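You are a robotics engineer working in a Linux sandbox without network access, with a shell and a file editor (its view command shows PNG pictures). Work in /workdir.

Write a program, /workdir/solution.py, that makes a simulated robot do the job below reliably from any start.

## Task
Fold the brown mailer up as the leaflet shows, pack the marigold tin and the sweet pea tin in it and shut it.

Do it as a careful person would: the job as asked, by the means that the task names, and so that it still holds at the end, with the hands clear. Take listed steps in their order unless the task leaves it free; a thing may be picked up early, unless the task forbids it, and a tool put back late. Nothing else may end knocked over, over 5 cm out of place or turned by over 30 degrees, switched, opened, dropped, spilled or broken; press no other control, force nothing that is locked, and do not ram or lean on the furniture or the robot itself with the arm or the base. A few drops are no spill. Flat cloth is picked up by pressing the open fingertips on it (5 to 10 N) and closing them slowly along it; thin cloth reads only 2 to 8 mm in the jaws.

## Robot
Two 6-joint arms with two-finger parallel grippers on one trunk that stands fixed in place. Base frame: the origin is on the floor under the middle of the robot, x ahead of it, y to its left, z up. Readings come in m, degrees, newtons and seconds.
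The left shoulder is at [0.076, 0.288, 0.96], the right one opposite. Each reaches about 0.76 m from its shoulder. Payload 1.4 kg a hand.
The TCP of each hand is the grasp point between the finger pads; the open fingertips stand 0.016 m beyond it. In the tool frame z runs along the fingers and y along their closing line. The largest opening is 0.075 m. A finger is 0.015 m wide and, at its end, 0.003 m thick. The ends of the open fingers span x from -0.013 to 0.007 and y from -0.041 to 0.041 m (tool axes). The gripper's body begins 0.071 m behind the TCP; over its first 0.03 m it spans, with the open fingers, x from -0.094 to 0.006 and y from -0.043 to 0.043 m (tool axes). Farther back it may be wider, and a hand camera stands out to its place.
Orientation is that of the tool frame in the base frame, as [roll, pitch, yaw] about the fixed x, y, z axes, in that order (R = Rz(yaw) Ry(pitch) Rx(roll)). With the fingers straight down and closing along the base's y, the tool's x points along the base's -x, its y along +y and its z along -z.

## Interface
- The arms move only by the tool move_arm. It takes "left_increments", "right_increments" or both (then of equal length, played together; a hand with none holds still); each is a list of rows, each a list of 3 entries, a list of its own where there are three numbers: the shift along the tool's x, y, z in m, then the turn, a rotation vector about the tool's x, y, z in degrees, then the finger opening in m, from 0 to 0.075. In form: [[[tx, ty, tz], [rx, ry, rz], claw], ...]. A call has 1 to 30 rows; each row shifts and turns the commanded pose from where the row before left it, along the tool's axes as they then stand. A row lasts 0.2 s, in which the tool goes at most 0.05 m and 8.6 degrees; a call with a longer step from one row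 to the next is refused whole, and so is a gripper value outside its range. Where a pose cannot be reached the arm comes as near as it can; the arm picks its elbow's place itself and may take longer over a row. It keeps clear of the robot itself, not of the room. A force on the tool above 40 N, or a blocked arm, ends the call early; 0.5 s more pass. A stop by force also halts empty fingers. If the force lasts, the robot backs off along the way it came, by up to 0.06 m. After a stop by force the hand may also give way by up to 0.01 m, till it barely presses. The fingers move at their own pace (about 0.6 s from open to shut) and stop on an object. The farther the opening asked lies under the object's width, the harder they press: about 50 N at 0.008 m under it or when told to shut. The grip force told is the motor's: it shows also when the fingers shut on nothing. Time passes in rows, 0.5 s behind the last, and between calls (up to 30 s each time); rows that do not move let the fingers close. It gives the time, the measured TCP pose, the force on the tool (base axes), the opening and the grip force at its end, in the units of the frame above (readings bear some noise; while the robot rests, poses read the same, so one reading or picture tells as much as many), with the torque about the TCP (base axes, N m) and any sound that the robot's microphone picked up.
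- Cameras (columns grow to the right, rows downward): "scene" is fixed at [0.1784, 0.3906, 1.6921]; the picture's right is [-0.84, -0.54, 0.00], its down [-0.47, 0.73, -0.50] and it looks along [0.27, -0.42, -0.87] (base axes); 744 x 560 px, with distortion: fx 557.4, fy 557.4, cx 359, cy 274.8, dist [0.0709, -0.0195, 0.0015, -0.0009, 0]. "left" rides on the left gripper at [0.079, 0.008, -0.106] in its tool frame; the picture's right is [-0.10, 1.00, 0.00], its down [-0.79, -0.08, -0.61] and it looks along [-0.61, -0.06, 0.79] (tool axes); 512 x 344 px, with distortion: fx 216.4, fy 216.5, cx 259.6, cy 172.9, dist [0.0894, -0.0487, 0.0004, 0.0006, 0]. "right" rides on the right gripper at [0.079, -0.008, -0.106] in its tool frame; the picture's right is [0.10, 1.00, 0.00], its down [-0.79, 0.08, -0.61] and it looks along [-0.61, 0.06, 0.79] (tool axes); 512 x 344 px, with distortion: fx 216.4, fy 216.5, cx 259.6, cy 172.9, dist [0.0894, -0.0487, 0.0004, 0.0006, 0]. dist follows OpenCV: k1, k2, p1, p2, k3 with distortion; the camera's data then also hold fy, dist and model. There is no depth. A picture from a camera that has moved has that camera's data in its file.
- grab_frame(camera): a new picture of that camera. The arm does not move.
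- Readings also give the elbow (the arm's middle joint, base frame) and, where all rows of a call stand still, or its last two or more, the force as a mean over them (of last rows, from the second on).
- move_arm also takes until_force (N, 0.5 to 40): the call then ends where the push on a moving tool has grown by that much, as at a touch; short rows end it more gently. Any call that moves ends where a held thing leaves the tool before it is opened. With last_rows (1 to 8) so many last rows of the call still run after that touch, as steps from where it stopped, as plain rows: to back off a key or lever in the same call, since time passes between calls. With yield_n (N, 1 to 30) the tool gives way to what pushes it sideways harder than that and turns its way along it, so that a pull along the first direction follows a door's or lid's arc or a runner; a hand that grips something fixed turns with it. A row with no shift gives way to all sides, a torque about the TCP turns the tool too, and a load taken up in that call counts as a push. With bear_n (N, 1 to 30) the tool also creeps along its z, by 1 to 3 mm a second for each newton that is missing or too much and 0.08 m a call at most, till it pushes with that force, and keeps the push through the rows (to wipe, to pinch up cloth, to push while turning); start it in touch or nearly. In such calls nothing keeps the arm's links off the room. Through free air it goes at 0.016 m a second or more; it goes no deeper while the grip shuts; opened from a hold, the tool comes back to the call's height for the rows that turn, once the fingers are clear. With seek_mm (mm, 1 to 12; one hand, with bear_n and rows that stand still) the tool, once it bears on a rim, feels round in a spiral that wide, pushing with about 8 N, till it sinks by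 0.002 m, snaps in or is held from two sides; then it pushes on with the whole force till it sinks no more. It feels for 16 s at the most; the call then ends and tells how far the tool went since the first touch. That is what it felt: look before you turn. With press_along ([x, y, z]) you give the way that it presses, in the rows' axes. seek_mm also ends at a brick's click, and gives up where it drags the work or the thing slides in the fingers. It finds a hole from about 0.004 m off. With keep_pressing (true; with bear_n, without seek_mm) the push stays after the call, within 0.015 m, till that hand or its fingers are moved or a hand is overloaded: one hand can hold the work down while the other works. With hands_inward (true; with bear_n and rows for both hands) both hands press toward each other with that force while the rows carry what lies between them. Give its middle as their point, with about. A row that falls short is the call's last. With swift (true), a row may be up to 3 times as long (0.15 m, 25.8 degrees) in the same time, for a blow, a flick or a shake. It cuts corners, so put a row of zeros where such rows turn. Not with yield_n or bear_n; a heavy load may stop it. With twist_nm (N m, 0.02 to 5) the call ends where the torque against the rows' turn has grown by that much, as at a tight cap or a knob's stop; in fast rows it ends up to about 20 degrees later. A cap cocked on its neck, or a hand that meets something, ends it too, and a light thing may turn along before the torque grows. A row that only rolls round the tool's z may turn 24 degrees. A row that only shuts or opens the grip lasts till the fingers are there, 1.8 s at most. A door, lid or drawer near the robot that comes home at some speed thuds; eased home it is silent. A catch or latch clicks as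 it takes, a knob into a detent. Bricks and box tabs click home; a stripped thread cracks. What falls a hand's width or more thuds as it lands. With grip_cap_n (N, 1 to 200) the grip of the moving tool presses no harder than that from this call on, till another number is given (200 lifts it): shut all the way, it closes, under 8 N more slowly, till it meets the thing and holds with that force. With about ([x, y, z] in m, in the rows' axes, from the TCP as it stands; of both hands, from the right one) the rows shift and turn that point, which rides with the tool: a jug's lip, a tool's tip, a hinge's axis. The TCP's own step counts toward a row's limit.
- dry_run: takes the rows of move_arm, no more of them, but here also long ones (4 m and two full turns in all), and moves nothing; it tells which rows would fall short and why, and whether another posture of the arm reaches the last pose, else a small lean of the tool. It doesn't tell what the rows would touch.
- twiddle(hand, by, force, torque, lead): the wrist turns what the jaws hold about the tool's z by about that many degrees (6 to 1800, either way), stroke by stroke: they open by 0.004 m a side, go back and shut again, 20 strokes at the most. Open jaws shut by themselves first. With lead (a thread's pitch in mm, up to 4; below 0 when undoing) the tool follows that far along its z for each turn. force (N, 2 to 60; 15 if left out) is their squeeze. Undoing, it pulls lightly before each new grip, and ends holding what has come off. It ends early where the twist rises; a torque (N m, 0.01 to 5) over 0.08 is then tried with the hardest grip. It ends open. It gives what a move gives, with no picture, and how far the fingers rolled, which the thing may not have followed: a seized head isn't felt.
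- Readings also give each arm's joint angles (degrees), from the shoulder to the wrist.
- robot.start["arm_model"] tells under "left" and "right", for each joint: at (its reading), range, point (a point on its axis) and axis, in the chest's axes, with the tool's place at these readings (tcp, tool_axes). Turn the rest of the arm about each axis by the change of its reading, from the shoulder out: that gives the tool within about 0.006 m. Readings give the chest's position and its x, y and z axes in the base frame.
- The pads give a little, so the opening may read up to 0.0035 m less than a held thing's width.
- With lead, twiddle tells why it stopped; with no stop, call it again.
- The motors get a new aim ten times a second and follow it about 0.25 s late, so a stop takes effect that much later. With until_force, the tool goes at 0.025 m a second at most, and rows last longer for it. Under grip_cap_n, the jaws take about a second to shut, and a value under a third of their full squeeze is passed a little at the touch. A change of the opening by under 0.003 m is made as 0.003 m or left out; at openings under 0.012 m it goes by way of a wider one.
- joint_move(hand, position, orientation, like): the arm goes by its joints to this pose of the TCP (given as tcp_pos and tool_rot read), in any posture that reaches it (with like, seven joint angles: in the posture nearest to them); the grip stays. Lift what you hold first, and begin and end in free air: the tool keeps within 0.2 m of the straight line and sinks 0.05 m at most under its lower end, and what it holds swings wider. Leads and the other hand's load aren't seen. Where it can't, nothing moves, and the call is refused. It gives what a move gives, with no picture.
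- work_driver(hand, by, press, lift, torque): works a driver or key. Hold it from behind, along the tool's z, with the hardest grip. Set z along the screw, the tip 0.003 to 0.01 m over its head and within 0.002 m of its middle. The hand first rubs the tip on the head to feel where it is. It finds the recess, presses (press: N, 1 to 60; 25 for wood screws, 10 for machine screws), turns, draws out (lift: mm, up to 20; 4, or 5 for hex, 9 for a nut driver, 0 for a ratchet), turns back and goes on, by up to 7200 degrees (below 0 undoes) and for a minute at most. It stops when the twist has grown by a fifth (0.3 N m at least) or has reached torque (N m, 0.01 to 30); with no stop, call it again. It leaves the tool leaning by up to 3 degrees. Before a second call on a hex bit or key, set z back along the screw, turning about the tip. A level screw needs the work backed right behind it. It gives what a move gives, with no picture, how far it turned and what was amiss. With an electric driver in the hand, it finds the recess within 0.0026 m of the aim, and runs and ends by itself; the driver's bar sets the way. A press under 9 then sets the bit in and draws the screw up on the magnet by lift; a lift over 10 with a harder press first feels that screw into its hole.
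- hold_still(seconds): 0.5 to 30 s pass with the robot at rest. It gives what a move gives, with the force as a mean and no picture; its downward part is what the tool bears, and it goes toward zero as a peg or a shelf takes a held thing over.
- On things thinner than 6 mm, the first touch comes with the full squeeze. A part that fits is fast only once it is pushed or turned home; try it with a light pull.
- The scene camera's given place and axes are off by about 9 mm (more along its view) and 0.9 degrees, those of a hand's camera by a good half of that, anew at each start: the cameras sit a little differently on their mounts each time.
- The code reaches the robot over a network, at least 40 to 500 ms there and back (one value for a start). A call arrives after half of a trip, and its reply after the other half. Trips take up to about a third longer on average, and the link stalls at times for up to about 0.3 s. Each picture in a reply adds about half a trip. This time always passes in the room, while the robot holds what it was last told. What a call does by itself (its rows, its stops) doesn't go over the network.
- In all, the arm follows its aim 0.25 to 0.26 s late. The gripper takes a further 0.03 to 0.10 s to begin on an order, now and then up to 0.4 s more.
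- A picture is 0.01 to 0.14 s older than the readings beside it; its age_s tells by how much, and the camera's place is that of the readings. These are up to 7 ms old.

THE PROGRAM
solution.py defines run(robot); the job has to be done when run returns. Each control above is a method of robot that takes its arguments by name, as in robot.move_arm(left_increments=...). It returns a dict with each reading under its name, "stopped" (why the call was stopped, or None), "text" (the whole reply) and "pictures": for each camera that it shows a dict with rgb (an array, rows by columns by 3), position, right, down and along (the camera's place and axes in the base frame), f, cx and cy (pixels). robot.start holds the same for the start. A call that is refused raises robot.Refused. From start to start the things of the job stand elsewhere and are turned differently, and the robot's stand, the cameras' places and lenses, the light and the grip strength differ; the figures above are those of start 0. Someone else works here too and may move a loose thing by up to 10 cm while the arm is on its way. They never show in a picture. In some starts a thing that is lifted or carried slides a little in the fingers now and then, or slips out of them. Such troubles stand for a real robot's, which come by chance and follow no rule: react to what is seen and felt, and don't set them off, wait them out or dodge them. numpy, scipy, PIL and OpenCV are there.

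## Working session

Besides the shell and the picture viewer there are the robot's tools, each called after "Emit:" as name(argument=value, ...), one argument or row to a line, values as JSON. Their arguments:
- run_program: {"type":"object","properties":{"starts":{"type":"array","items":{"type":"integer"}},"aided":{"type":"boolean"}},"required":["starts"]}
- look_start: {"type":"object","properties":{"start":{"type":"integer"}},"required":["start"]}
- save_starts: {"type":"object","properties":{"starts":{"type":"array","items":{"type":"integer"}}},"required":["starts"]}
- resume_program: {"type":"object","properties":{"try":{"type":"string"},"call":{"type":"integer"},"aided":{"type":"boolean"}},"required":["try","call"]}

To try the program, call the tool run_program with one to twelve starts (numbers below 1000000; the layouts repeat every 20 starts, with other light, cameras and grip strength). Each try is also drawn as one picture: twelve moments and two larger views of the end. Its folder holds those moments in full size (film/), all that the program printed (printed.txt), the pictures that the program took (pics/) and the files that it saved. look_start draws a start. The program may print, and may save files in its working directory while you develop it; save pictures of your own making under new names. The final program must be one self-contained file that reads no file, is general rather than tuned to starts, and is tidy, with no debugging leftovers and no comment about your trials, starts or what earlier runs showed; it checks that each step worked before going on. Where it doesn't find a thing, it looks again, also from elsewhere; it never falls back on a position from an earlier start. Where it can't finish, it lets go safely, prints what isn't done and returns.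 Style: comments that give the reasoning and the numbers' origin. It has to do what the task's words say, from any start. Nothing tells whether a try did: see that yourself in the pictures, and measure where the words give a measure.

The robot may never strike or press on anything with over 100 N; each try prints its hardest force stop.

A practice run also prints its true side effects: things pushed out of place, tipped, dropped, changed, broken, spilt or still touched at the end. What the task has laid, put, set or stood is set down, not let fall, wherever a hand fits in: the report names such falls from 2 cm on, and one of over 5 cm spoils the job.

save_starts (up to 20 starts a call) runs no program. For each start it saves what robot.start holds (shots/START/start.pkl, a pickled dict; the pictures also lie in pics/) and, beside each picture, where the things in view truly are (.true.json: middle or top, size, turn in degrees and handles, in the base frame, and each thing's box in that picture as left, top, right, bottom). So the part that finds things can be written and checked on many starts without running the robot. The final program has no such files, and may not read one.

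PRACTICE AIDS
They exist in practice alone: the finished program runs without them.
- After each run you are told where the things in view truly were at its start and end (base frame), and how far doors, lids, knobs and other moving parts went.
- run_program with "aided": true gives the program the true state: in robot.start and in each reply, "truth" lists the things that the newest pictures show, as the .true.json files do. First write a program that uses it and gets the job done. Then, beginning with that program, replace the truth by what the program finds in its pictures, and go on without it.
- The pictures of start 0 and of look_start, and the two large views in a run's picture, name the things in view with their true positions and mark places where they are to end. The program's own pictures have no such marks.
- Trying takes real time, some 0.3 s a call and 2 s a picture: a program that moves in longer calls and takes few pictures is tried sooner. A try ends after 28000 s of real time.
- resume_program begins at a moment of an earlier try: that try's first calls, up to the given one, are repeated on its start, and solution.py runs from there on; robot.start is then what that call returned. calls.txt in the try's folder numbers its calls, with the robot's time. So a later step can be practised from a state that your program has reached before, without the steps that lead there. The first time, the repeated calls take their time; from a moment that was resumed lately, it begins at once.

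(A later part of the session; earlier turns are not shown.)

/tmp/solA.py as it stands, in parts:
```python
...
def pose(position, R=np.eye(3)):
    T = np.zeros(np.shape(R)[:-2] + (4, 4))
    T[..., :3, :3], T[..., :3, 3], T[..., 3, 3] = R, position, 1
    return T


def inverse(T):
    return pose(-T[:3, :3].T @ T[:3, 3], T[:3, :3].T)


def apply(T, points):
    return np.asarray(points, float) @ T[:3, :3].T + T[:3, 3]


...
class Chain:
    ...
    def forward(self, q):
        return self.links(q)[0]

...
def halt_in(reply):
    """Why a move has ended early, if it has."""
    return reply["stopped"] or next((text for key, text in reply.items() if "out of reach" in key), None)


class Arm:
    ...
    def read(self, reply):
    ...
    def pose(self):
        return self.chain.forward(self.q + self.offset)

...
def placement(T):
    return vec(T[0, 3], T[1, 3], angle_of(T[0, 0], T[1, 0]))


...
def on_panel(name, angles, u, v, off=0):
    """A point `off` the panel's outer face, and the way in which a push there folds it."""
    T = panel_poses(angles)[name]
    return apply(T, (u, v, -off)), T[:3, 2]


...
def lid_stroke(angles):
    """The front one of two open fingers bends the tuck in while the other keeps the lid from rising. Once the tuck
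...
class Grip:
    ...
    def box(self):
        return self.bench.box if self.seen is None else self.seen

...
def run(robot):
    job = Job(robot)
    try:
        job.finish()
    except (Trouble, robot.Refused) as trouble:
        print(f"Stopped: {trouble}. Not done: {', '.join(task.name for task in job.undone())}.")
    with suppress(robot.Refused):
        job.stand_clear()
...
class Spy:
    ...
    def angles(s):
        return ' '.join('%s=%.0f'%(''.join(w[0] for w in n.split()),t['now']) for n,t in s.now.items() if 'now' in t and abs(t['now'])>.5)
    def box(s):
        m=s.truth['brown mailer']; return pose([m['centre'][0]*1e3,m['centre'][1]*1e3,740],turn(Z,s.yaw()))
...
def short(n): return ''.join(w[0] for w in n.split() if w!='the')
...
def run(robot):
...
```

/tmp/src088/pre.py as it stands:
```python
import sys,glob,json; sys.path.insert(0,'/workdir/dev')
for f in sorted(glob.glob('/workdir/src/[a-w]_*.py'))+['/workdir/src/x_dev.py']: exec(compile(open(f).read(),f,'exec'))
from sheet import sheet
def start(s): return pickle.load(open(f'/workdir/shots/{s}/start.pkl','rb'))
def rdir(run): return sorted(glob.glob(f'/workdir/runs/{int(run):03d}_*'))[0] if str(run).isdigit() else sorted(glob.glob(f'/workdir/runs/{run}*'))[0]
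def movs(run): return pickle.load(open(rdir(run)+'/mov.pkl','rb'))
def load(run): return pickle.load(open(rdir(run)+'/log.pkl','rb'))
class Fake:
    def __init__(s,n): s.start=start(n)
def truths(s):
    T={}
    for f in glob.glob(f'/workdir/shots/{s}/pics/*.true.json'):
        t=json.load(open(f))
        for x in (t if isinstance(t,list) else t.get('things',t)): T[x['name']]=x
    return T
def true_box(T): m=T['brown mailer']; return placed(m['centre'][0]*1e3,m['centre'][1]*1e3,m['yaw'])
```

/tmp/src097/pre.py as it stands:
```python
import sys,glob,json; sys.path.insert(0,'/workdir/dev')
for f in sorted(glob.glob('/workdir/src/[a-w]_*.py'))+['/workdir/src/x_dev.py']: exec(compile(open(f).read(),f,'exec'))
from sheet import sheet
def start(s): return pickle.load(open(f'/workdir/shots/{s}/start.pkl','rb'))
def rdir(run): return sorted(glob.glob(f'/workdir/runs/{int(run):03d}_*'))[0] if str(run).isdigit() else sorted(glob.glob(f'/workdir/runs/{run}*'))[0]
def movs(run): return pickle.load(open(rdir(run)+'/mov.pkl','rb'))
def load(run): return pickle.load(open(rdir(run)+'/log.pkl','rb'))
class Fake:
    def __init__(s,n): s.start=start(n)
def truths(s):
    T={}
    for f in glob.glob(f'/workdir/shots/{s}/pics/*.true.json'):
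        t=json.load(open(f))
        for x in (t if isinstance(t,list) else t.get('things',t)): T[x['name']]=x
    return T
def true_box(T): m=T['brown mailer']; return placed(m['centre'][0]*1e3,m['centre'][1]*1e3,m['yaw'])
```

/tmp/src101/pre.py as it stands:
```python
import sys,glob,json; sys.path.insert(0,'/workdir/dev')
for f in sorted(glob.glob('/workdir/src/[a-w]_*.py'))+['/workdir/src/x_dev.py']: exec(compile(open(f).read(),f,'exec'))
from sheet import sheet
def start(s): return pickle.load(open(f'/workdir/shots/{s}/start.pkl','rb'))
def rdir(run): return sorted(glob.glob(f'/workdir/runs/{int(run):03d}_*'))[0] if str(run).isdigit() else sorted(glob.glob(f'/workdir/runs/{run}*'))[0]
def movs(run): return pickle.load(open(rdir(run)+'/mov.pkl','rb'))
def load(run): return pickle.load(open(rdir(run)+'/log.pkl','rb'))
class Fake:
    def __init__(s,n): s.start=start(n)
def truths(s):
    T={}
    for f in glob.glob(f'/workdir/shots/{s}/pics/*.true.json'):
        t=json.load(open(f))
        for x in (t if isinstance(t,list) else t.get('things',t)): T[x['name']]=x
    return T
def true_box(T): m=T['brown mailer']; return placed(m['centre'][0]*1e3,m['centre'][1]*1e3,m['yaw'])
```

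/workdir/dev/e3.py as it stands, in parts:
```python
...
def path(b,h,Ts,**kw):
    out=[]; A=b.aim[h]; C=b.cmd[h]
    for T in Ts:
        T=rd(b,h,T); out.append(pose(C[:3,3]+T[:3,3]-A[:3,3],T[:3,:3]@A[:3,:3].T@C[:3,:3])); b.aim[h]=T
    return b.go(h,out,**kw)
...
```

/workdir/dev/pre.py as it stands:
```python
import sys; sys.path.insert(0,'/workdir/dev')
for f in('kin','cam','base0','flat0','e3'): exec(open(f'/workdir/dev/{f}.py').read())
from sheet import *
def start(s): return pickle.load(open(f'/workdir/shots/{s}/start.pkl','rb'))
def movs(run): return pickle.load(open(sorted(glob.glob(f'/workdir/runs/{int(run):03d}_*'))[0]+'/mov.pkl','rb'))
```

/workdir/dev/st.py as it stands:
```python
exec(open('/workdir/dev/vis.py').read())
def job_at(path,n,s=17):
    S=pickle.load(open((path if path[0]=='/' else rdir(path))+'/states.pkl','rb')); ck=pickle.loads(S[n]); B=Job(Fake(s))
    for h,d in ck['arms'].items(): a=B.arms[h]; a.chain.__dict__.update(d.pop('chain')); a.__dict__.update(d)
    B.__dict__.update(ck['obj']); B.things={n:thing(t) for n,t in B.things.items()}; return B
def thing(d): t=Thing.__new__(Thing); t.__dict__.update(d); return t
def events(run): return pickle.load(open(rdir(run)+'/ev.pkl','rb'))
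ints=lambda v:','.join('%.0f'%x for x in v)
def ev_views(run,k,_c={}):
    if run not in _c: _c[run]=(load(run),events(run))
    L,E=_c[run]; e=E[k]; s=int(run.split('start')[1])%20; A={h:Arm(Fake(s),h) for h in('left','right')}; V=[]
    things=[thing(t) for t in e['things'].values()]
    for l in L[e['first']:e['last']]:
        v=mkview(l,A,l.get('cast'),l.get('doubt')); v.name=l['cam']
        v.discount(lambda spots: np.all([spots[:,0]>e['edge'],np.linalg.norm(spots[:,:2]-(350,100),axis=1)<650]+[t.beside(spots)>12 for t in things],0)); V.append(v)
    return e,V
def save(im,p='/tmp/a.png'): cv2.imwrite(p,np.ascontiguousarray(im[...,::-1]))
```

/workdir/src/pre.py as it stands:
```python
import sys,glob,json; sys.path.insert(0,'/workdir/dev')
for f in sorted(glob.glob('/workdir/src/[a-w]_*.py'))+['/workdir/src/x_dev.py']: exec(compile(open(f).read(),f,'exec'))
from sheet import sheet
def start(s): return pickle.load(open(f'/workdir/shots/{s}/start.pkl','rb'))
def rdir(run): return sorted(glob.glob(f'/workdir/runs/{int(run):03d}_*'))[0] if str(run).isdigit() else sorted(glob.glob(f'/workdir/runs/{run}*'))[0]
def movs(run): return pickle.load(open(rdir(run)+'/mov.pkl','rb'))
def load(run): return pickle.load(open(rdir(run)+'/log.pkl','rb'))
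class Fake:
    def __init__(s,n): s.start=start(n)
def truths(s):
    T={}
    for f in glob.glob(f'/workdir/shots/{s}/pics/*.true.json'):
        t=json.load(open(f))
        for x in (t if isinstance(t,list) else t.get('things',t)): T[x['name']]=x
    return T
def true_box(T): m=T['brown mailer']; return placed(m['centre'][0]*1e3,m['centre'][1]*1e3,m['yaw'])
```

View /workdir/runs/101_start133/film.png

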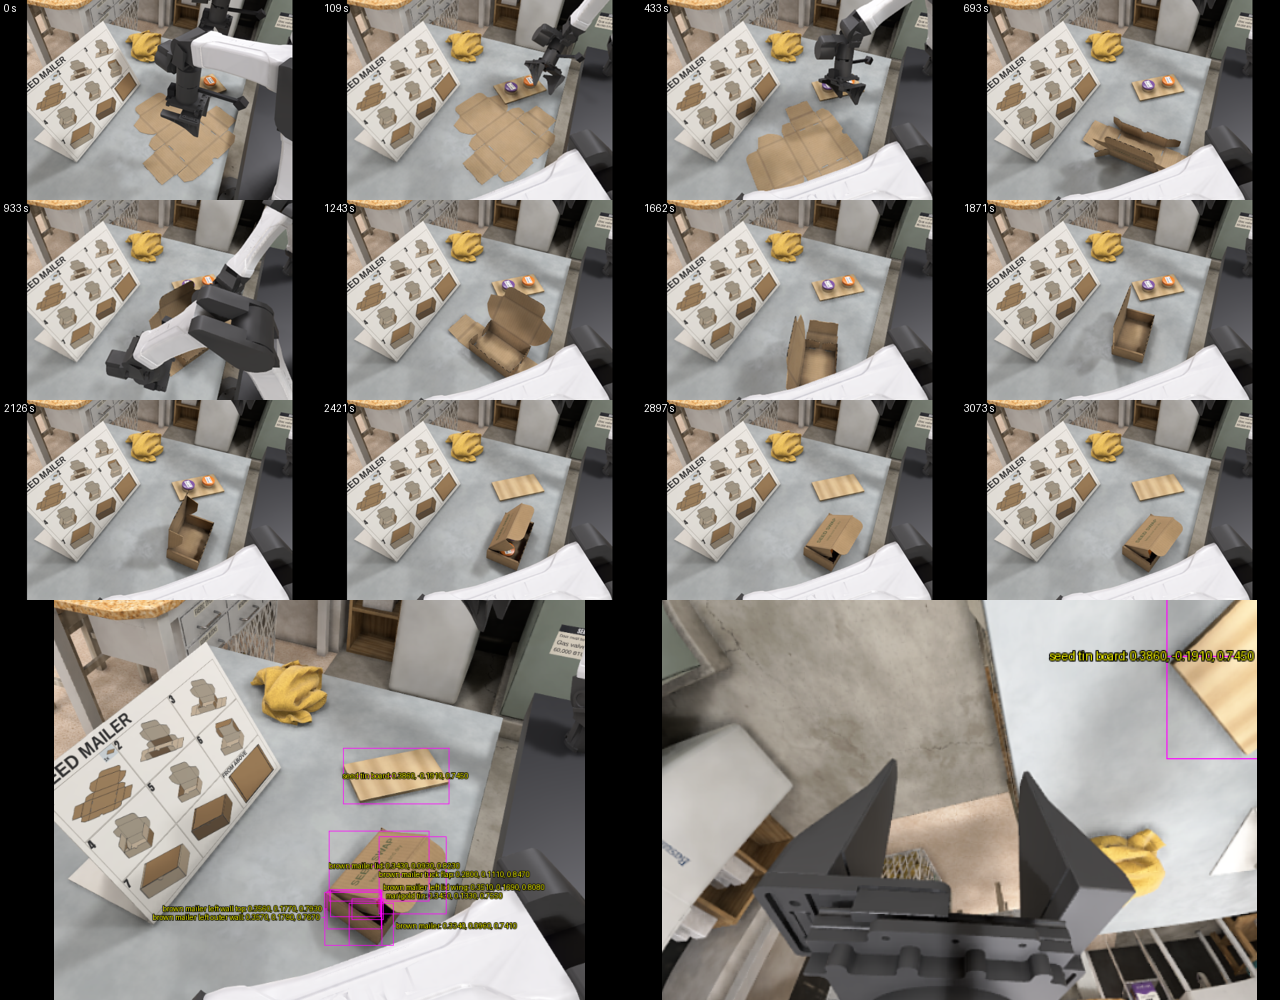

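```bash
cd /workdir; cat dev/vis.py | head -50; ls runs/101_start133 runs/101_start133/pics | tail -5; ls runs/101_start133; tail -4 runs/101_start130/story.txt; tail -4 runs/098_start129/story.txt;  tail -5 runs/098_start137/story.txt
```

```text
exec(open('/workdir/src/pre.py').read()); import time
TN={'front':'front wall','back':'back wall','lid':'lid','tuck':'tuck flap'}
for s_ in('left','right'): TN.update({s_+' outer':s_+' outer wall',s_+' top':s_+' wall top',s_+' inner':s_+' inner wall',s_+' wing':s_+' lid wing',s_+' front ear':s_+' front ear',s_+' back ear':s_+' back ear'})
short=lambda n:''.join(w[0] for w in n.split())
def mkview(l,A,cast=None,doubt=None):
    p=l['pic']
    for h,a in A.items(): a.q=l['arms'][h]['q']; a.gap=l['arms'][h]['gap']; a.offset=a.chain.solve(l['arms'][h]['T'],a.q)[0]-a.q
    cam=l.get('camera'); cam=cam if cam is not None else camera_pose(p) if l['cam']=='scene' else l['arms'][l['cam']]['T']@l['arms'][l['cam']]['mount']
    return View(p,cam,doubt or((8,.8) if l['cam']=='scene' else (1,.25)),[BEAM_POINTS]+[x for h,a in A.items() for x in a.parts(h!=l['cam'])],cast)
def tstate(l):
    S=Spy.__new__(Spy); S.truth=l['truth']; S.now={n:l['truth'][n] for n in l['fresh']}
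    return S.box(),{n:l['truth'][t]['now'] for n,t in TN.items() if t in l['truth']}
def tint(v):
    im=v.picture['rgb'].astype(float)*.6; im[...,0]+=100*np.maximum(v.evidence,0); im[...,2]+=100*(1-v.known); return im.astype(np.uint8)
def overlay(v,S,crop=True,size=500):
    seen,slope,miss,clear,w=S.edges(v,2); at=v.pixels(S.points[seen]); im=v.picture['rgb']; H,Wd=im.shape[:2]; x0,y0,x1,y1=0,0,Wd,H
    if crop and len(at):
        c=(at.min(0)+at.max(0))/2; h=max(np.ptp(at[:,0])/2,np.ptp(at[:,1])*.72,50)+12; x0,x1,y0,y1=[int(x) for x in(max(c[0]-h,0),min(c[0]+h,Wd),max(c[1]-h*.7,0),min(c[1]+h*.7,H))]
    k=min(size/(x1-x0),size*.7/(y1-y0)); im=cv2.resize(im[y0:y1,x0:x1],None,fx=k,fy=k,interpolation=cv2.INTER_CUBIC); out=np.zeros((int(size*.7)+1,size+1,3),np.uint8); out[:im.shape[0],:im.shape[1]]=im
    for p,c in zip(at,clear): cv2.circle(out,tuple(np.round(((p-(x0,y0)+.5)*k-.5)*4).astype(int)),4,(0,255,0) if c>.4 else (255,0,255),-1,cv2.LINE_AA,2)
    return out
def diffs(S,box,A,lim=3): return ' '.join('%s%+.0f'%(short(n),S.angles.get(n,0)-A[n]) for n in A if abs(S.angles.get(n,0)-A[n])>lim)
993_scene.png
995_right.json
995_right.png
999_left.json
999_left.png
calls.txt
ev.pkl
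film
film.png
log.pkl
mov.pkl
out.txt
pics
printed.txt
solution.py
states.pkl
story.txt
972 ll ;to 325,-30,30 ;l 0 ;103 0.85 ;r 20 ;105 0.83 l=27
1002 sl ;r 10 ;108 0.84 l=51
1028 sl ;r 0 ;111 0.82 l=92 t=85 rw=92
DONE
1081 ll ;l 10 ;110 0.85 l=20
1095 sl ;l 0 ;! the left arm stopped: row 23 (row 23: the arm would meet the other arm;short by 0.009 m and 1.0 degrees) ['begin', 'begin', 'come'] ;112 0.82
1111 sl ;l 20 ;115 0.85 l=89 t=88 rw=92 lw=92
DONE
981 ll ;r 30 ;102 0.73 l=29
995 sl ;r 30 ;! the right arm stopped: row 21 (row 21: the arm would meet the other arm;short by 0.004 m and 1.0 degrees) ['begin', 'begin', 'come'] ;104 0.76
1011 sl ;to 375,0,45 ;r 20 ;! the right arm stopped: row 22 (row 22: the arm would meet the other arm;short by 0.01 m and 2.0 degrees) ['begin', 'begin', 'come'] ;106 0.74
1028 sl ;to 375,0,45 ;to 375,0,45 ;to 375,0,45 ;l 40~12 ;108 0.71 slid38 ;to 375,0,45 ;r 30~12 ;110 0.75 slid21 ;r 20~12 ;113 0.79 l=89 t=88
DONE
```

```bash
cd /workdir; cat src/x_dev.py src/pre.py; sed -n 95,327p src/b_arm.py
```

```text
import pickle, base64, zlib
np.set_printoptions(precision=1, suppress=True, linewidth=200)
class Spy:
    def __init__(s, robot): s.r=robot; s.start=robot.start; s.Refused=robot.Refused; s.n=0; s.log=[]; s.pics=[]; s.truth={}; s.arms={}; s.note(robot.start); s.tag=''
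    def note(s, r):
        s.now={t['name'].replace('brown mailer ',''):t for t in r.get('truth') or []}; s.truth.update(s.now)
    def __getattr__(s, name):
        f=getattr(s.r,name)
        def g(**kw):
            r=f(**kw); s.n+=1; s.note(r)
            for l in r.get('text','').split('\n'):
                if any(w in l.lower() for w in('click','thud','sound','heard','crack')): say('  ['+l[:60].replace('heard: ','')+']')
            if name=='grab_frame':
                s.pics.append(dict(cam=kw['camera'],tag=s.tag,n=s.n,pic=r['pictures'][kw['camera']],truth=dict(s.truth),fresh=list(s.now),arms={h:dict(q=a.q.copy(),told=a.told.copy(),T=a.pose(),gap=a.gap,mount=getattr(a,'mount',None)) for h,a in s.arms.items()}))
            elif name!='dry_run':
                s.log.append(dict(n=s.n,name=name,kw={k:v for k,v in kw.items() if 'incr' not in k},hand=[k[:-11] for k in kw if 'incr' in k],cmd={h:a.command.copy() for h,a in s.arms.items()},aim={h:a.aim.copy() for h,a in s.arms.items()},way={h:a.way.copy() for h,a in s.arms.items()},r={k:v for k,v in r.items() if k not in('truth','text','pictures')}))
            return r
        return g
    def angles(s):
        return ' '.join('%s=%.0f'%(''.join(w[0] for w in n.split()),t['now']) for n,t in s.now.items() if 'now' in t and abs(t['now'])>.5)
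    def box(s):
        m=s.truth['brown mailer']; return pose([m['centre'][0]*1e3,m['centre'][1]*1e3,740],turn(Z,s.yaw()))
    def yaw(s):
        y=s.truth['brown mailer']['yaw']; ys=[y]
        for n,o in(('back wall',0),('front wall',180),('left outer wall',-90),('right outer wall',90),('lid',0),('tuck flap',0)):
            if n in s.now: a=s.now[n]['axis']; ys.append(y+(np.degrees(np.arctan2(a[1],a[0]))+o-y+180)%360-180)
        return np.median(ys)
    def save(s):
        pickle.dump(s.pics,open('log.pkl','wb')); pickle.dump(s.log,open('mov.pkl','wb'))
def hand(yaw=0, lean=(0,0)):
    return from_rotvec([-lean[1],lean[0],0])@turn(Z,yaw)@np.diag([-1.,1,-1])
def tip(p,R,pt=(0,0,16)): return pose(np.array(p,float)-R@np.array(pt,float),R)
def checkpoint(R,name,obj):
    arms={h:{k:v for k,v in a.__dict__.items() if k not in('robot','chain','partner')}|{'chain':a.chain.__dict__} for h,a in R.arms.items()}
    pickle.dump(dict(n=R.n,arms=arms,obj=obj,truth=R.truth),open('ck_%s.pkl'%name,'wb')); print('CK',name,R.n)
def restore(robot):
    ck=pickle.loads(zlib.decompress(base64.b64decode(CK))); R=Spy(robot); R.n=ck['n']; R.truth={**ck['truth'],**R.truth}
    for h,d in ck['arms'].items():
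        a=Arm.__new__(Arm); a.__dict__.update(d); a.robot=R; a.refused=getattr(a,'refused',[]); a.push=np.r_[a.push,0,0,0][:6]; a.chain=Chain.__new__(Chain); a.chain.__dict__.update(d['chain']); R.arms[h]=a
    R.arms['left'].partner=R.arms['right']; R.arms['right'].partner=R.arms['left']
    return R,ck['obj']
def snap(R,cam,tag=''):
    R.tag=tag; return R.grab_frame(camera=cam)['pictures'][cam]
import sys,glob,json; sys.path.insert(0,'/workdir/dev')
for f in sorted(glob.glob('/workdir/src/[a-w]_*.py'))+['/workdir/src/x_dev.py']: exec(compile(open(f).read(),f,'exec'))
from sheet import sheet
def start(s): return pickle.load(open(f'/workdir/shots/{s}/start.pkl','rb'))
def rdir(run): return sorted(glob.glob(f'/workdir/runs/{int(run):03d}_*'))[0] if str(run).isdigit() else sorted(glob.glob(f'/workdir/runs/{run}*'))[0]
def movs(run): return pickle.load(open(rdir(run)+'/mov.pkl','rb'))
def load(run): return pickle.load(open(rdir(run)+'/log.pkl','rb'))
class Fake:
    def __init__(s,n): s.start=start(n)
def truths(s):
    T={}
    for f in glob.glob(f'/workdir/shots/{s}/pics/*.true.json'):
        t=json.load(open(f))
        for x in (t if isinstance(t,list) else t.get('things',t)): T[x['name']]=x
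    return T
def true_box(T): m=T['brown mailer']; return placed(m['centre'][0]*1e3,m['centre'][1]*1e3,m['yaw'])
            if np.linalg.norm(miss) < 0.02:
                break
            J = J * weight[:, None]
            step = np.linalg.solve(J.T @ J + 0.005 * np.eye(6), J.T @ miss)
            q = np.clip(q + step * min(1, 20 / abs(step).max()), *limits)
        return q, np.linalg.norm(miss)


def halt_in(reply):
    """Why a move has ended early, if it has."""
    return reply["stopped"] or next((text for key, text in reply.items() if "out of reach" in key), None)


class Arm:
    """One arm, moved by where its fingers truly are.

    Each joint is a spring behind a dead band of friction. So the command leads every joint by that
    dead band in the way it has to go, and further by the wind-up that a wanted push takes.
    """

    STIFFNESS = np.radians(vec(80, 80, 80, 10, 10, 10))     # N m per degree: read torque over lag

    def __init__(self, robot, hand):
        self.robot, self.hand = robot, hand
        self.chain = Chain(robot.start, hand)
        self.offset = np.zeros(6)       # true joint angles less the read ones
        self.extra = 0.0                # true length of the fingers less the given one
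        self.partner, self.clicks = None, 0
        self.refused, self.sent = [], []    # the postures where the robot has balked, and the last call's commands
        self.read(robot.start)
        self.take_command(self.told)
        self.unsure, self.opening = True, 75.0
        self.lead = {way: way * vec(0.2, 0.7, 0.5, 0.3, 0.35, 0.4) for way in (-1, 1)}      # a first guess; see `learn`
        self.load = np.zeros((0, 3))    # points of a carried thing, in the tool's frame
        self.mount = self.given_mount = inverse(self.told) @ camera_pose(robot.start["pictures"][hand])

    def read(self, reply):
        get = lambda name: np.array(reply[f"{self.hand}_{name}"], float)
        told = pose(1000 * get("tcp_pos"), Rotation.from_euler("xyz", get("tool_rot"), degrees=True).as_matrix())
        self.q = self.chain.solve(told, get("joint angles")[JOINTS])[0]      # finer than the joints' readings
        self.told = told
        self.clicks += str(reply.get("heard")).count("click")
        if any(key.startswith(self.hand) and "out of reach" in key for key in reply):
            self.refused = self.refused[-2:] + [self.q]
        self.force, self.torque = get("wrist_force"), get("torque")
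        self.gap, self.grip = 1000 * float(get("opening")), float(get("grasp_force"))

    def pose(self):
        return self.chain.forward(self.q + self.offset)

    def goal(self):
        return self.chain.forward(self.aim + self.offset)

    def joints_for(self, T, near):
        q, miss = self.chain.solve(T, near + self.offset, self.chain.limits.T + self.offset)
        return q - self.offset, miss

    def slack(self, poses, force=0 * Z):
        """Degrees that the tightest joint has to spare at each pose. Nearness to the robot's beam counts alike,
        and so does nearness to a posture that the robot has refused."""
        q, bend = self.chain.rough(poses)
        q, force = q - self.offset, np.broadcast_to(force, (len(q), 3))
        slack = np.minimum(np.minimum(q - self.chain.limits[:, 0], self.chain.limits[:, 1] - q).min(1), (bend - 20) / 2)
        # It is the command that is guarded, and for a push that is wound up by as much as 6 mm to the newton.
        rear = (poses[:, 0, :3] @ GUARD[:, :3].T).min(1) + poses[:, 0, 3]
        near = (slack > -10) & (rear < 260 + 6 * np.linalg.norm(force, axis=1))
        wound_up = [q[near] + self.chain.torques(q[near], force[near]) / self.STIFFNESS] if force.any() else []
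        for postures in [q[near], *wound_up]:
            slack[near] = np.minimum(slack[near], (self.chain.guard_room(postures) - 5) / 2)
        return np.min([slack] + [abs(q - refused).max(1) - 6 for refused in self.refused], 0)

    def parts(self, with_camera):
        """The arm as convex parts, as they hide things in a picture."""
        T, joints, _ = self.chain.links(self.q + self.offset)
        spine = np.vstack([np.linspace(a, b, 8) for a, b in zip(joints[:4], joints[1:5])])
        links = [np.vstack([a + 52 * SPHERE, b + 52 * SPHERE]) for a, b in zip(spine, spine[1:])]
        return links + [apply(T, part) for part in hand_parts(self.gap)[:None if with_camera else -1]]

    def balls_in(self, frame, T):
        return apply(inverse(frame), self.chain.balls(frame @ T))

    def command_for(self, q, push):
        lead = np.where(self.way > 0, self.lead[1], self.lead[-1]) * abs(self.way)
        J = self.chain.jacobian(q)[1]
        torque = np.degrees(J[:3].T) @ push[:3] / 1000 + J[3:].T @ push[3:]
        return self.chain.forward(q + lead + torque / self.STIFFNESS)

    def orders_to(self, T, gap, force, step, swing):
        """The (command, opening) pairs that lead to a pose where the fingertips exert a force."""
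        orders, last = [], self.goal()
        push = np.r_[force, np.cross(16 * T[:3, 2], force) / 1000]
        count = max(pieces(last, T, step + 0.05, swing + 0.05), int(np.linalg.norm(push - self.push) / 3))
        for k in range(1, count + 1):
            q, miss = self.joints_for(nudge(last, difference(last, T) * k / count), self.aim)
            if miss > 2:
                raise Trouble(f"the {self.hand} arm cannot reach its place")
            self.way = np.where(abs(q - self.aim) > 0.03, np.sign(q - self.aim), self.way)
            self.aim = q
            between = float(self.opening + (gap - self.opening) * k / count)
            orders.append((self.command_for(q, self.push + (push - self.push) * k / count), between))
        self.opening, self.push = float(gap), push
        return orders

    def move(self, path, opening=None, force=(0, 0, 0), step=30, swing=7, free=False, **options):
        """Follows poses in rows of at most `step` and `swing`; `opening` and `force` may be given per pose."""
        path, before = [path] if isinstance(path, np.ndarray) else path, self.q
        openings = np.broadcast_to(self.opening if opening is None else opening, len(path))
        stations = zip(path, openings, np.broadcast_to(force, (len(path), 3)))
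        orders = [order for station in stations for order in self.orders_to(*station, step, swing)]
        self.send(orders, options, min(45, 1.3 * step))
        if free:
            self.learn(before)

    def move_together(self, stations):
        """Moves this arm and the other in step; each station gives a (pose, force) for either."""
        arms = self, self.partner
        pairs = [[arm.command for arm in arms]]
        for station in stations:
            ways = [(last, arm.orders_to(T, arm.opening, force, 45, 8)[-1][0])
                    for arm, last, (T, force) in zip(arms, pairs[-1], station)]
            count = max(pieces(*way, 20, 5) for way in ways)
            pairs += [[nudge(a, difference(a, b) * k / count) for a, b in ways] for k in range(1, count + 1)]
        for k in range(1, len(pairs), 30):
            rows = {f"{arm.hand}_increments": arm.rows_for([(T, arm.opening) for T in commands])
                    for arm, commands in zip(arms, zip(*pairs[k:k + 30]))}
            reply = self.robot.move_arm(**rows)
            for arm in arms:
                arm.read(reply)
            if halt_in(reply):
                for arm in arms:
                    arm.take_command(arm.left_at(reply))
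                    arm.unsure = True
                raise Trouble(f"the arms stopped: {halt_in(reply)}")

    def rows_for(self, orders):
        self.sent, self.command = [self.command] + [T for T, _ in orders], orders[-1][0]
        steps = [(inverse(before) @ T, gap) for before, (T, gap) in zip(self.sent, orders)]
        return [[(step[:3, 3] / 1000).tolist(), to_rotvec(step[:3, :3]).tolist(), gap / 1000] for step, gap in steps]

    def left_at(self, reply):
        """The command after a halt: the measured pose after a stop, or short of a row that was out of reach."""
        short = re.search(r"row (\d+).*short by ([\d.]+) m", halt_in(reply))
        if reply["stopped"] or not short:
            return self.told
        end = self.sent[int(short[1])]
        back = difference(end, self.sent[int(short[1]) - 1])
        return nudge(end, back * min(1, 1000 * float(short[2]) / (np.linalg.norm(back[:3]) + 0.1)))

    def posture(self, T):
        q, miss = self.joints_for(T, self.chain.rough(T)[0] - self.offset)
        if miss > 1:
            raise Trouble(f"the {self.hand} arm cannot reach its place")
        return q

    def between(self, first, last):
        """Poses along a move by the joints, which stay within their ranges on the way."""
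        count = int(abs(last - first).max() / 4) + 1
        return [self.chain.forward(self.offset + q) for q in np.linspace(first, last, count + 1)[1:]]

    def send(self, orders, options, step=45):
        """Plays (command, opening) pairs as rows, within the 50 mm and 8.6 degrees that a row may have.

        Card that gives way between the fingers is reported as a lost thing; that is no reason to stop.
        Neither is a single jolt to the other hand, which holds the card.
        """
        jolts = 0
        for _ in range(len(orders) // 10 + 5):
            orders = [(T, gap) for a, (b, gap) in zip([self.command] + [T for T, _ in orders], orders)
                      for T in way_between(a, b, step, 8)]
            reply = self.robot.move_arm(**{f"{self.hand}_increments": self.rows_for(orders[:30])}, **options)
            self.read(reply)
            halt = halt_in(reply)
            if reply["stopped"]:
                self.partner.recover(reply)
            if halt:
                self.command, self.unsure = self.left_at(reply), True
                row, jolts = re.search(r"row (\d+)", halt), jolts + ("force" in halt)
                lost = "left the tool" in halt and not len(self.load)
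                jolted = f"({self.partner.hand} hand)" in halt and self.partner.push.any() and jolts == 1
                if not (row and (lost or jolted)):
                    break
            orders = orders[int(row[1]) - 1 if halt else 30:]
            if not orders:
                return
        self.take_command(self.command)
        raise Trouble(f"the {self.hand} arm stopped: {halt}")

    def recover(self, reply):
        """A stop of the other arm also sets this one's command to where it is, which ends a push; so push anew."""
        self.read(reply)
        wanted, self.command, self.unsure = self.command, self.told, True
        if self.push.any():
            self.send([(wanted, self.opening)], {}, 15)
        else:
            self.take_command(self.told)

    def take_command(self, T):
        self.command, self.aim = T, self.chain.solve(T, self.q)[0]
        self.way, self.push = np.zeros(6), np.zeros(6)

    def make_sure(self):
        """A stop leaves the command only roughly known; a move by the joints, in free air, sets it exactly."""
        if self.unsure:
            T = self.chain.forward(self.aim)
            angles = Rotation.from_matrix(T[:3, :3]).as_euler("xyz", degrees=True)
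            with suppress(self.robot.Refused):      # then it is left to the next move through free air
                self.read(self.robot.joint_move(hand=self.hand, position=(T[:3, 3] / 1000).tolist(),
                                                orientation=angles.tolist(), like=np.insert(self.aim, 2, 0).tolist()))
                self.take_command(T)
                self.unsure = False

    def learn(self, before):
        """After a move through free air, what a joint trails its command by is its dead band."""
        lag = self.chain.solve(self.command, self.q)[0] - self.q
        for k in np.nonzero((self.q - before) * self.way > 0.1)[0]:
            self.adapt(k, 0.6 * (lag[k] - self.lead[int(self.way[k])][k]))

    def adapt(self, joint, change):
        """Friction and sag account for 1.2 degrees at most; more would mean that the hand has met something."""
        lead = self.lead[int(self.way[joint])]
        lead[joint] = np.clip(lead[joint] + change, -1.2, 1.2)

    def settle(self, tolerance=0.8):
        """In free air, leads the joints that are still off the rest of their way."""
        for _ in range(4):
            miss = difference(self.pose(), self.goal())
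            if np.linalg.norm(miss[:3]) < tolerance and np.linalg.norm(miss[3:]) < tolerance / 2:
                return
            off = self.aim - self.q
            self.way = np.where(abs(off) > 0.04, np.sign(off), 0)
            self.send([(self.command_for(self.aim, self.push), self.opening)], {})
            for k in np.nonzero(self.way)[0]:
                self.adapt(k, 0.8 * (self.aim[k] - self.q[k]))
```

```bash
cd /workdir; cat > /tmp/q5.py <<'E'
exec(open('/workdir/dev/st.py').read())
import sys
def trace(run,n,count=30):
    s=int(run.split('start')[1])%20; B=job_at(run,n,s); E=events(run); M=movs(run)
    S=sorted(pickle.load(open(rdir(run)+'/states.pkl','rb'))); nxt=min([k for k in S if k>n]+[10**6])
    aims=[e for e in E if e['kind']=='aim' and n<=e['n']<nxt]; a=aims[-1]; box=a['seen'] if a['seen'] is not None else a['got'][0]
    ins=[e for e in E if e['kind']=='inspect' and a['n']<=e['n']<nxt][0]
    print(run,n,B.task,'box',ints(placement(box)),'seen-box',ints((inverse(a['got'][0])@box)[:3,3]),'after',ints(placement(inverse(a['got'][0])@ins['got'][0])),{short(k):round(v) for k,v in a['got'][1].items() if k not in B.locked})
    for m in M:
        if a['n']<m['n']<=ins['n'] and m['hand']:
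            h=m['hand'][0]; arm=B.arms[h]; arm.read(m['r']); T=inverse(box)@arm.pose(); 
            tips=[apply(T,(0,sd*(arm.gap/2),16+arm.extra)) for sd in(-1,1)]; G=inverse(box)@arm.chain.forward(m['aim'][h]+arm.offset)
            print('  ',m['n'],h[0],'tips',*map(ints,tips),'lag',ints(apply(G,16*Z)-apply(T,16*Z)),'F',ints(box[:3,:3].T@arm.force),'grip %.0f'%arm.grip,(halt_in(m['r']) or '')[:60])
if __name__=='__main__':
  for a in sys.argv[1:]:
    r,n=a.split(':'); trace(r,int(n))
E
python3 /tmp/q5.py 101_start133:920 101_start133:946 101_start133:972 101_start133:1096 101_start130:1002 101_start130:1028; for s in 131 132 139 140 143 144 148 157; do tail -2 runs/101_start$s/story.txt | head -1 | cut -c1-100; done
```

```text
101_start133 920 shut the lid box 316,91,-91 seen-box -0,-0,-1 after -5,0,-0 {'l': 30, 't': 49, 'rw': 97, 'lw': 97}
   927 l tips 1,-29,163 0,10,156 lag -1,1,1 F 0,1,3 grip 0 
   928 l tips 1,-25,166 1,14,160 lag -1,-3,-2 F 2,2,-1 grip 0 
   929 l tips 1,-28,166 1,12,159 lag -1,0,-2 F 4,5,1 grip 0 
   930 l tips 0,-29,165 0,10,158 lag -0,1,-1 F -0,0,2 grip 0 
   931 l tips -2,-27,163 -2,12,156 lag 2,-0,2 F -4,-6,-1 grip 0 
   932 l tips -4,-46,79 -4,-6,81 lag 4,15,3 F -2,-6,2 grip 2 
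   933 l tips -8,-44,52 -7,-6,65 lag 7,16,4 F 2,-5,7 grip 1 
   934 l tips -3,-70,56 -3,-4,56 lag 3,3,-3 F 0,-2,9 grip 0 
   935 l tips -1,-68,113 -1,-1,113 lag 1,0,1 F 2,1,-2 grip 0 
   936 r tips -5,73,39 -5,73,39 lag -0,-1,0 F 2,-6,2 grip 36 
   937 r tips -6,90,76 -6,90,76 lag 1,-2,-2 F 1,-4,-1 grip 36 
   938 l tips -4,-74,111 -4,1,110 lag 2,2,3 F 1,-1,0 grip 0 
   939 l tips -15,-73,186 -15,2,186 lag 1,1,1 F -0,-0,-2 grip 0 
101_start133 946 shut the lid box 314,92,-92 seen-box 0,-0,0 after -3,-3,-0 {'l': 52, 't': 43, 'rw': 97, 'lw': 98}
   953 l tips -1,-63,131 -2,-24,136 lag 1,0,-1 F 1,1,2 grip 0 
   954 l tips 1,-64,130 1,-24,135 lag -1,0,1 F -1,-0,0 grip 0 
   955 l tips -1,-64,130 -2,-25,135 lag 2,1,1 F 2,0,-1 grip 0 
   956 l tips -0,-65,129 -0,-25,135 lag 0,1,1 F -2,-2,0 grip 0 
   957 l tips -1,-62,130 -1,-22,136 lag 1,-1,-0 F -1,-2,-1 grip 0 
   958 l tips -3,-47,76 -3,-7,79 lag 3,15,6 F -2,-7,3 grip 2 
   959 l tips -4,-47,51 -4,-8,64 lag 4,18,7 F -2,-4,11 grip 4 
   960 l tips -2,-69,58 -2,-3,58 lag 2,2,-3 F -2,-5,11 grip 0 
   961 l tips -2,-68,114 -2,-2,114 lag 2,1,2 F 0,1,-2 grip 0 
   962 r tips -6,68,37 -6,68,37 lag 1,4,2 F 1,-5,1 grip 39 
   963 r tips -7,82,69 -7,82,69 lag 1,5,5 F -0,-0,-2 grip 38 
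   964 l tips -2,-72,114 -2,3,115 lag -0,-0,0 F 1,2,-0 grip 0 
   965 l tips -38,-74,178 -38,1,179 lag -1,2,1 F 0,-4,-3 grip 0 
101_start133 972 shut the lid box 315,93,-92 seen-box 0,-0,-1 after -3,0,-0 {'l': 54, 't': 42, 'rw': 97, 'lw': 97}
   979 l tips -0,-65,125 -0,-25,130 lag 0,-0,1 F 0,-0,2 grip 0 
   980 l tips -1,-65,125 -1,-25,131 lag 1,-0,1 F 2,0,-2 grip 0 
   981 l tips -0,-63,127 -0,-24,133 lag 0,-1,-1 F -1,-1,-1 grip 0 
   982 l tips 0,-64,125 -0,-25,131 lag -0,-0,1 F 2,1,0 grip 0 
   983 l tips 0,-65,125 1,-25,131 lag -0,-0,1 F -1,-1,-1 grip 0 
   984 l tips -5,-45,78 -5,-5,81 lag 5,13,2 F -4,-6,1 grip 2 
   985 l tips -8,-46,51 -7,-8,64 lag 8,18,4 F 0,-2,6 grip 1 
   986 l tips -2,-67,56 -3,-2,56 lag 2,0,-3 F -1,-4,7 grip 0 
   987 l tips -1,-65,114 -1,0,114 lag 1,-2,0 F 0,0,-3 grip 0 
   988 r tips -7,66,36 -7,66,36 lag 1,4,3 F 3,-6,1 grip 36 
   989 r tips -9,80,69 -9,80,69 lag 4,5,6 F -1,0,-3 grip 36 
   990 l tips -2,-69,115 -2,5,115 lag 0,-0,-1 F -2,-2,-1 grip 0 
   991 l tips -16,-69,188 -16,5,189 lag 2,-1,-1 F 0,-1,-3 grip 0 
101_start133 1096 shut the lid box 318,98,-103 seen-box 0,-0,-1 after -5,1,-0 {'l': 56, 't': 44, 'rw': 97, 'lw': 98}
   1103 l tips 1,-68,120 1,-29,128 lag -1,1,1 F 1,0,3 grip 0 
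   1104 l tips -0,-68,120 -0,-29,128 lag 0,-0,0 F -1,-1,-2 grip 0 
   1105 l tips 0,-67,121 0,-28,129 lag -0,-1,-0 F 1,-0,-1 grip 0 
   1106 l tips 1,-68,120 1,-29,128 lag -1,0,0 F 0,1,1 grip 0 
   1107 l tips -1,-69,120 -1,-30,128 lag 1,1,0 F 2,2,-0 grip 0 
   1108 l tips -4,-47,76 -4,-8,79 lag 4,16,4 F -2,-7,1 grip 2 
   1109 l tips -7,-48,51 -7,-10,63 lag 7,20,5 F 0,-3,8 grip 2 
   1110 l tips -2,-69,57 -2,-3,56 lag 2,2,-3 F -1,-3,8 grip 0 
   1111 l tips -2,-67,114 -2,-0,115 lag 2,-1,-0 F 0,-0,-2 grip 0 
   1112 r tips -6,67,38 -6,67,38 lag 2,5,1 F 3,-5,1 grip 39 
   1113 r tips -5,82,73 -5,82,73 lag 1,5,1 F 1,-4,-1 grip 39 
101_start130 1002 shut the lid box 326,-31,30 seen-box -0,-1,-1 after -1,5,0 {'l': 27, 't': 49, 'rw': 97, 'lw': 96}
   1009 r tips -3,-20,165 -3,19,157 lag 3,-2,2 F 4,2,1 grip 0 
   1010 r tips 2,-20,170 2,19,161 lag -2,-3,-2 F 6,3,1 grip 0 
   1011 r tips -1,-22,167 -1,17,159 lag 1,-0,0 F -3,-1,0 grip 0 
   1012 r tips -1,-23,168 -1,16,159 lag 1,0,0 F -3,-2,-2 grip 0 
   1013 r tips 0,-23,168 0,16,160 lag -0,0,-1 F -4,-1,-2 grip 0 
   1014 r tips -1,-41,87 -1,-1,88 lag 1,11,-2 F -1,-5,5 grip 2 
   1015 r tips -2,-45,53 -2,-7,66 lag 2,17,3 F -3,-5,6 grip 3 
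   1016 r tips -1,-66,53 -1,1,54 lag 1,-2,-0 F -2,-2,8 grip 0 
   1017 r tips -0,-67,112 -0,-1,113 lag 0,-0,2 F 0,1,-2 grip 0 
   1018 l tips 0,77,40 0,77,40 lag 0,-1,1 F 1,-3,-2 grip 36 
   1019 l tips 1,91,75 1,91,75 lag -0,0,1 F 1,-2,-2 grip 36 
   1020 r tips -0,-72,112 0,3,113 lag -0,0,-0 F -0,-1,1 grip 0 
   1021 r tips -13,-72,185 -13,3,185 lag 0,1,2 F 1,-1,-3 grip 0 
101_start130 1028 shut the lid box 323,-33,30 seen-box -1,-1,-2 after -0,3,1 {'l': 51, 't': 48, 'rw': 97, 'lw': 97}
   1035 r tips 1,-62,127 1,-23,135 lag -1,-0,-0 F 0,-0,2 grip 0 
   1036 r tips 0,-63,126 0,-24,133 lag -0,1,1 F -3,-0,-1 grip 0 
   1037 r tips -1,-63,126 -1,-24,134 lag 1,1,0 F 4,0,0 grip 0 
   1038 r tips -2,-63,125 -1,-23,133 lag 2,0,1 F 4,-1,0 grip 0 
   1039 r tips -1,-63,127 -1,-24,134 lag 1,0,0 F -5,-1,-0 grip 0 
   1040 r tips -1,-41,80 -1,-1,84 lag 1,10,-1 F -7,-4,2 grip 1 
   1041 r tips -1,-41,69 -1,-4,84 lag 1,12,-15 F -3,-4,11 grip 2 
   1042 r tips 2,-68,50 2,-2,51 lag -2,1,2 F -0,-2,8 grip 0 
   1043 r tips 0,-68,111 0,-2,112 lag -0,1,2 F 0,-1,-2 grip 0 
   1044 l tips 4,75,41 4,75,41 lag -1,-1,0 F 1,-2,-2 grip 40 
   1045 l tips 5,90,75 5,90,75 lag -2,-1,1 F 0,-3,-1 grip 39 
   1046 r tips -1,-73,110 -1,2,110 lag 2,0,1 F -2,-0,0 grip 0 
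   1047 r tips 0,-74,184 -0,1,185 lag 0,0,2 F -2,-1,-3 grip 0 
1338 sl ;l 10 ;145 0.86 l=89 t=89 rw=92
977 sl ;l 40 ;104 0.91 l=91 t=85
1456 sl ;l 20 ;158 0.87 l=89 t=86 lw=92
983 sl ;l 10 ;104 0.86 l=92 t=86 rw=92
1018 sl ;r 30 ;106 0.86 l=89 t=87 rw=108
1229 sl ;l 10 ;140 0.77 l=89 t=122 rw=90 lw=92
1356 sl ;l 0 ;143 0.82 l=91 t=91 rw=75
1096 sl ;to 375,-30,60 ;r 30 ;114 0.84 l=92 t=85 rw=92 lw=75
```

```bash
cd /workdir; cat > /tmp/q6.py <<'E'
exec(open('/workdir/dev/st.py').read())
import os
for d in sorted(glob.glob('/workdir/runs/098_*')+glob.glob('/workdir/runs/101_*')+glob.glob('/workdir/runs/091_*')):
    run=os.path.basename(d); s=int(run.split('start')[1])%20
    if not os.path.exists(d+'/mov.pkl'): continue
    SS=pickle.load(open(d+'/states.pkl','rb')); S=sorted(SS); E=events(run); M=movs(run)
    for n in [k for k in S if pickle.loads(SS[k])['obj']['task']=='shut the lid']:
        B=job_at(run,n,s); nxt=min([k for k in S if k>n]+[10**6]); aims=[e for e in E if e['kind']=='aim' and n<=e['n']<nxt]
        if len(aims)<2: continue
        a=aims[-1]; box=a['seen'] if a['seen'] is not None else a['got'][0]; ins=[e for e in E if e['kind']=='inspect' and a['n']<=e['n']<nxt][0]; o=[]; h0=None
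        for m in M:
            if a['n']<m['n']<=ins['n'] and m['hand']:
                h=m['hand'][0]; h0=h0 or h; arm=B.arms[h]; arm.read(m['r']); T=inverse(box)@arm.pose(); G=inverse(box)@arm.chain.forward(m['aim'][h]+arm.offset)
                tips=sorted([apply(T,(0,sd*(arm.gap/2),16+arm.extra)) for sd in(-1,1)],key=lambda p:p[1])
                if h==h0 and tips[0][2]<100 and len(o)<2: o.append('%s lag %s g%.1f'%(ints(tips[0][1:]),ints((apply(G,16*Z)-apply(T,16*Z))[1:]),arm.grip)); lean=np.degrees(np.arcsin(T[0,2]))
        print(run[-3:],h0[0],'%3.0f'%lean,'from',ints([a['got'][1]['lid'],a['got'][1]['tuck']]),' | '.join(o),'-> lid %.0f'%ins['got'][1]['lid'],'slid',ints(placement(inverse(a['got'][0])@ins['got'][0])))
st=lid_stroke(dict(lid=30,tuck=49))
for r in('bend','sink','press'):
    for k in st.runs[r]: print(r,ints([k.angles['lid'],k.angles['tuck']]),ints(apply(k.frame,(0,-k.gap/2,0))[1:]),ints(apply(k.frame,(0,k.gap/2,0))[1:]),np.round(k.force[1:],1),'edge',ints(on_panel('tuck',k.angles,0,257)[0][1:]))
E
python3 /tmp/q6.py
```

```text
101 l -10 from 24,51 -38,94 lag 10,-5 g1.8 | -40,54 lag 11,1 g1.3 -> lid 89 slid 1,0,0
102 l -10 from 29,50 -37,83 lag 6,-0 g0.6 | -39,51 lag 7,4 g0.7 -> lid 90 slid 1,-4,-1
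109 l -20 from 27,49 -36,88 lag 7,-2 g1.4 | -38,54 lag 5,2 g1.5 -> lid 89 slid 4,-2,-0
111 r -31 from 27,53 -31,86 lag 1,0 g1.7 | -38,58 lag 2,-2 g0.8 -> lid 92 slid 2,-0,-1
112 l -10 from 20,51 -33,100 lag 7,-5 g0.5 | -41,54 lag 9,1 g1.3 -> lid 92 slid 1,-0,0
115 r  19 from 19,43 -36,55 lag 7,1 g1.5 | -65,51 lag -3,2 g0.0 -> lid 91 slid -2,1,0
116 l -10 from 28,48 -41,87 lag 10,-3 g1.4 | -40,53 lag 11,3 g1.2 -> lid 92 slid 4,-2,-0
118 r -40 from 27,49 -36,88 lag 7,-0 g1.8 | -39,54 lag 5,3 g1.9 -> lid 89 slid 1,-1,-2
119 l -20 from 30,47 -40,86 lag 9,-5 g1.4 | -40,56 lag 10,-0 g3.2 -> lid 89 slid 4,-1,-1
121 l   0 from 23,50 -36,94 lag 9,-4 g1.6 | -38,51 lag 9,3 g1.7 -> lid 89 slid -0,-0,0
122 l  -0 from 28,51 -36,87 lag 6,-4 g1.2 | -37,54 lag 4,-0 g1.9 -> lid 91 slid 2,-0,-0
125 l   0 from 27,51 -38,88 lag 9,-4 g1.3 | -38,52 lag 9,2 g1.4 -> lid 92 slid -0,1,-0
126 r  29 from 16,45 -40,56 lag 7,-0 g1.8 | -61,50 lag -6,4 g0.2 -> lid 92 slid -0,-0,-0
127 r -40 from 28,48 -38,86 lag 8,-1 g1.8 | -40,53 lag 8,4 g2.3 -> lid 91 slid 3,-2,-1
129 l -19 from 20,50 -38,56 lag 5,-0 g1.2 | -62,51 lag -5,3 g0.1 -> lid 89 slid 5,-1,-0
134 l -20 from 16,49 -38,57 lag 5,-1 g1.2 | -63,52 lag -4,1 g0.2 -> lid 89 slid 5,-0,-0
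137 r  20 from 26,50 -36,94 lag 7,-7 g1.6 | -40,55 lag 8,0 g1.2 -> lid 89 slid -0,-1,1
130 r  10 from 27,49 -41,87 lag 11,-2 g1.5 | -45,53 lag 17,3 g3.1 -> lid 51 slid -1,5,0
130 r   0 from 51,48 -41,80 lag 10,-1 g1.0 | -41,69 lag 12,-15 g2.5 -> lid 92 slid -0,3,1
131 l -10 from 24,50 -37,94 lag 9,-4 g1.0 | -35,57 lag 6,-2 g1.4 -> lid 89 slid 2,-2,-0
132 l -39 from 19,44 -40,57 lag 6,0 g1.3 | -63,51 lag -4,3 g0.0 -> lid 91 slid 4,-1,-0
133 l   9 from 30,49 -46,79 lag 15,3 g2.1 | -44,52 lag 16,4 g1.4 -> lid 52 slid -5,0,-0
133 l  30 from 52,43 -47,76 lag 15,6 g1.7 | -47,51 lag 18,7 g3.9 -> lid 54 slid -3,-3,-0
133 l   9 from 54,42 -45,78 lag 13,2 g1.9 | -46,51 lag 18,4 g0.6 -> lid 54 slid -3,0,-0
133 l  30 from 54,44 -46,77 lag 14,4 g1.7 | -46,50 lag 18,7 g2.5 -> lid 55 slid -3,2,-0
133 l  29 from 55,45 -48,77 lag 16,5 g2.5 | -47,51 lag 19,7 g2.3 -> lid 55 slid -3,3,-3
133 l  29 from 55,45 -48,75 lag 16,7 g2.4 | -49,51 lag 20,7 g1.7 -> lid 56 slid -4,3,-1
133 l   9 from 56,44 -45,76 lag 13,3 g1.6 | -45,51 lag 17,5 g1.9 -> lid 56 slid -5,1,-3
133 l   9 from 56,44 -47,76 lag 16,4 g1.7 | -48,51 lag 20,5 g1.8 -> lid 56 slid -5,1,-0
139 l -20 from 28,50 -35,90 lag 5,-6 g1.2 | -38,58 lag 4,-2 g1.0 -> lid 89 slid 4,-2,-0
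140 l -10 from 20,51 -38,100 lag 13,-5 g1.5 | -39,52 lag 11,4 g1.5 -> lid 92 slid 1,3,0
143 r  30 from 26,49 -39,91 lag 9,-4 g1.5 | -38,56 lag 8,0 g1.8 -> lid 89 slid -2,5,-0
144 l -10 from 22,51 -34,97 lag 8,-4 g1.1 | -38,53 lag 8,2 g1.3 -> lid 89 slid 7,0,-0
148 l   0 from 22,49 -34,98 lag 8,-6 g1.6 | -38,53 lag 7,1 g1.8 -> lid 91 slid -1,1,1
157 r  31 from 23,49 -32,97 lag 5,-5 g2.9 | -42,59 lag 8,-3 g2.2 -> lid 92 slid -2,0,-0
bend 36,52 -40,141 -0,140 [-0. -0.] edge -54,140
bend 41,56 -48,130 -8,134 [ 0. -0.] edge -62,127
bend 46,59 -55,118 -16,127 [ 0.  -0.2] edge -68,113
bend 52,62 -60,105 -22,119 [ 0.1 -0.3] edge -72,99
bend 52,68 -59,101 -22,117 [ 0.3 -0.5] edge -71,93
bend 53,74 -57,97 -22,115 [ 0.5 -0.7] edge -68,88
bend 54,79 -56,94 -20,112 [ 0.7 -0.8] edge -66,83
bend 54,85 -54,90 -19,109 [ 1.  -0.9] edge -63,79
bend 54,96 -49,86 -13,104 [ 1.6 -1. ] edge -55,73
bend 54,108 -43,82 -6,97 [ 1.8 -1.3] edge -47,69
bend 55,119 -37,80 1,90 [ 1.6 -1.6] edge -38,66
bend 55,130 -31,80 9,84 [ 1.2 -1.8] edge -29,65
sink 59,130 -33,73 7,80 [ 1.3 -1.7] edge -29,59
sink 64,130 -34,67 5,77 [ 1.4 -1.6] edge -30,53
sink 68,130 -35,60 3,73 [ 1.6 -1.5] edge -29,47
sink 72,130 -35,54 2,69 [ 1.7 -1.3] edge -29,41
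press 72,105 -43,61 2,70 [-0.  -1.5] edge -49,38
press 72,105 -64,67 2,70 [-0.  -1.5] edge -49,38
press 82,98 -66,60 -0,61 [-0. -3.] edge -51,20
press 91,89 -67,53 -1,53 [-0. -6.] edge -52,4
```

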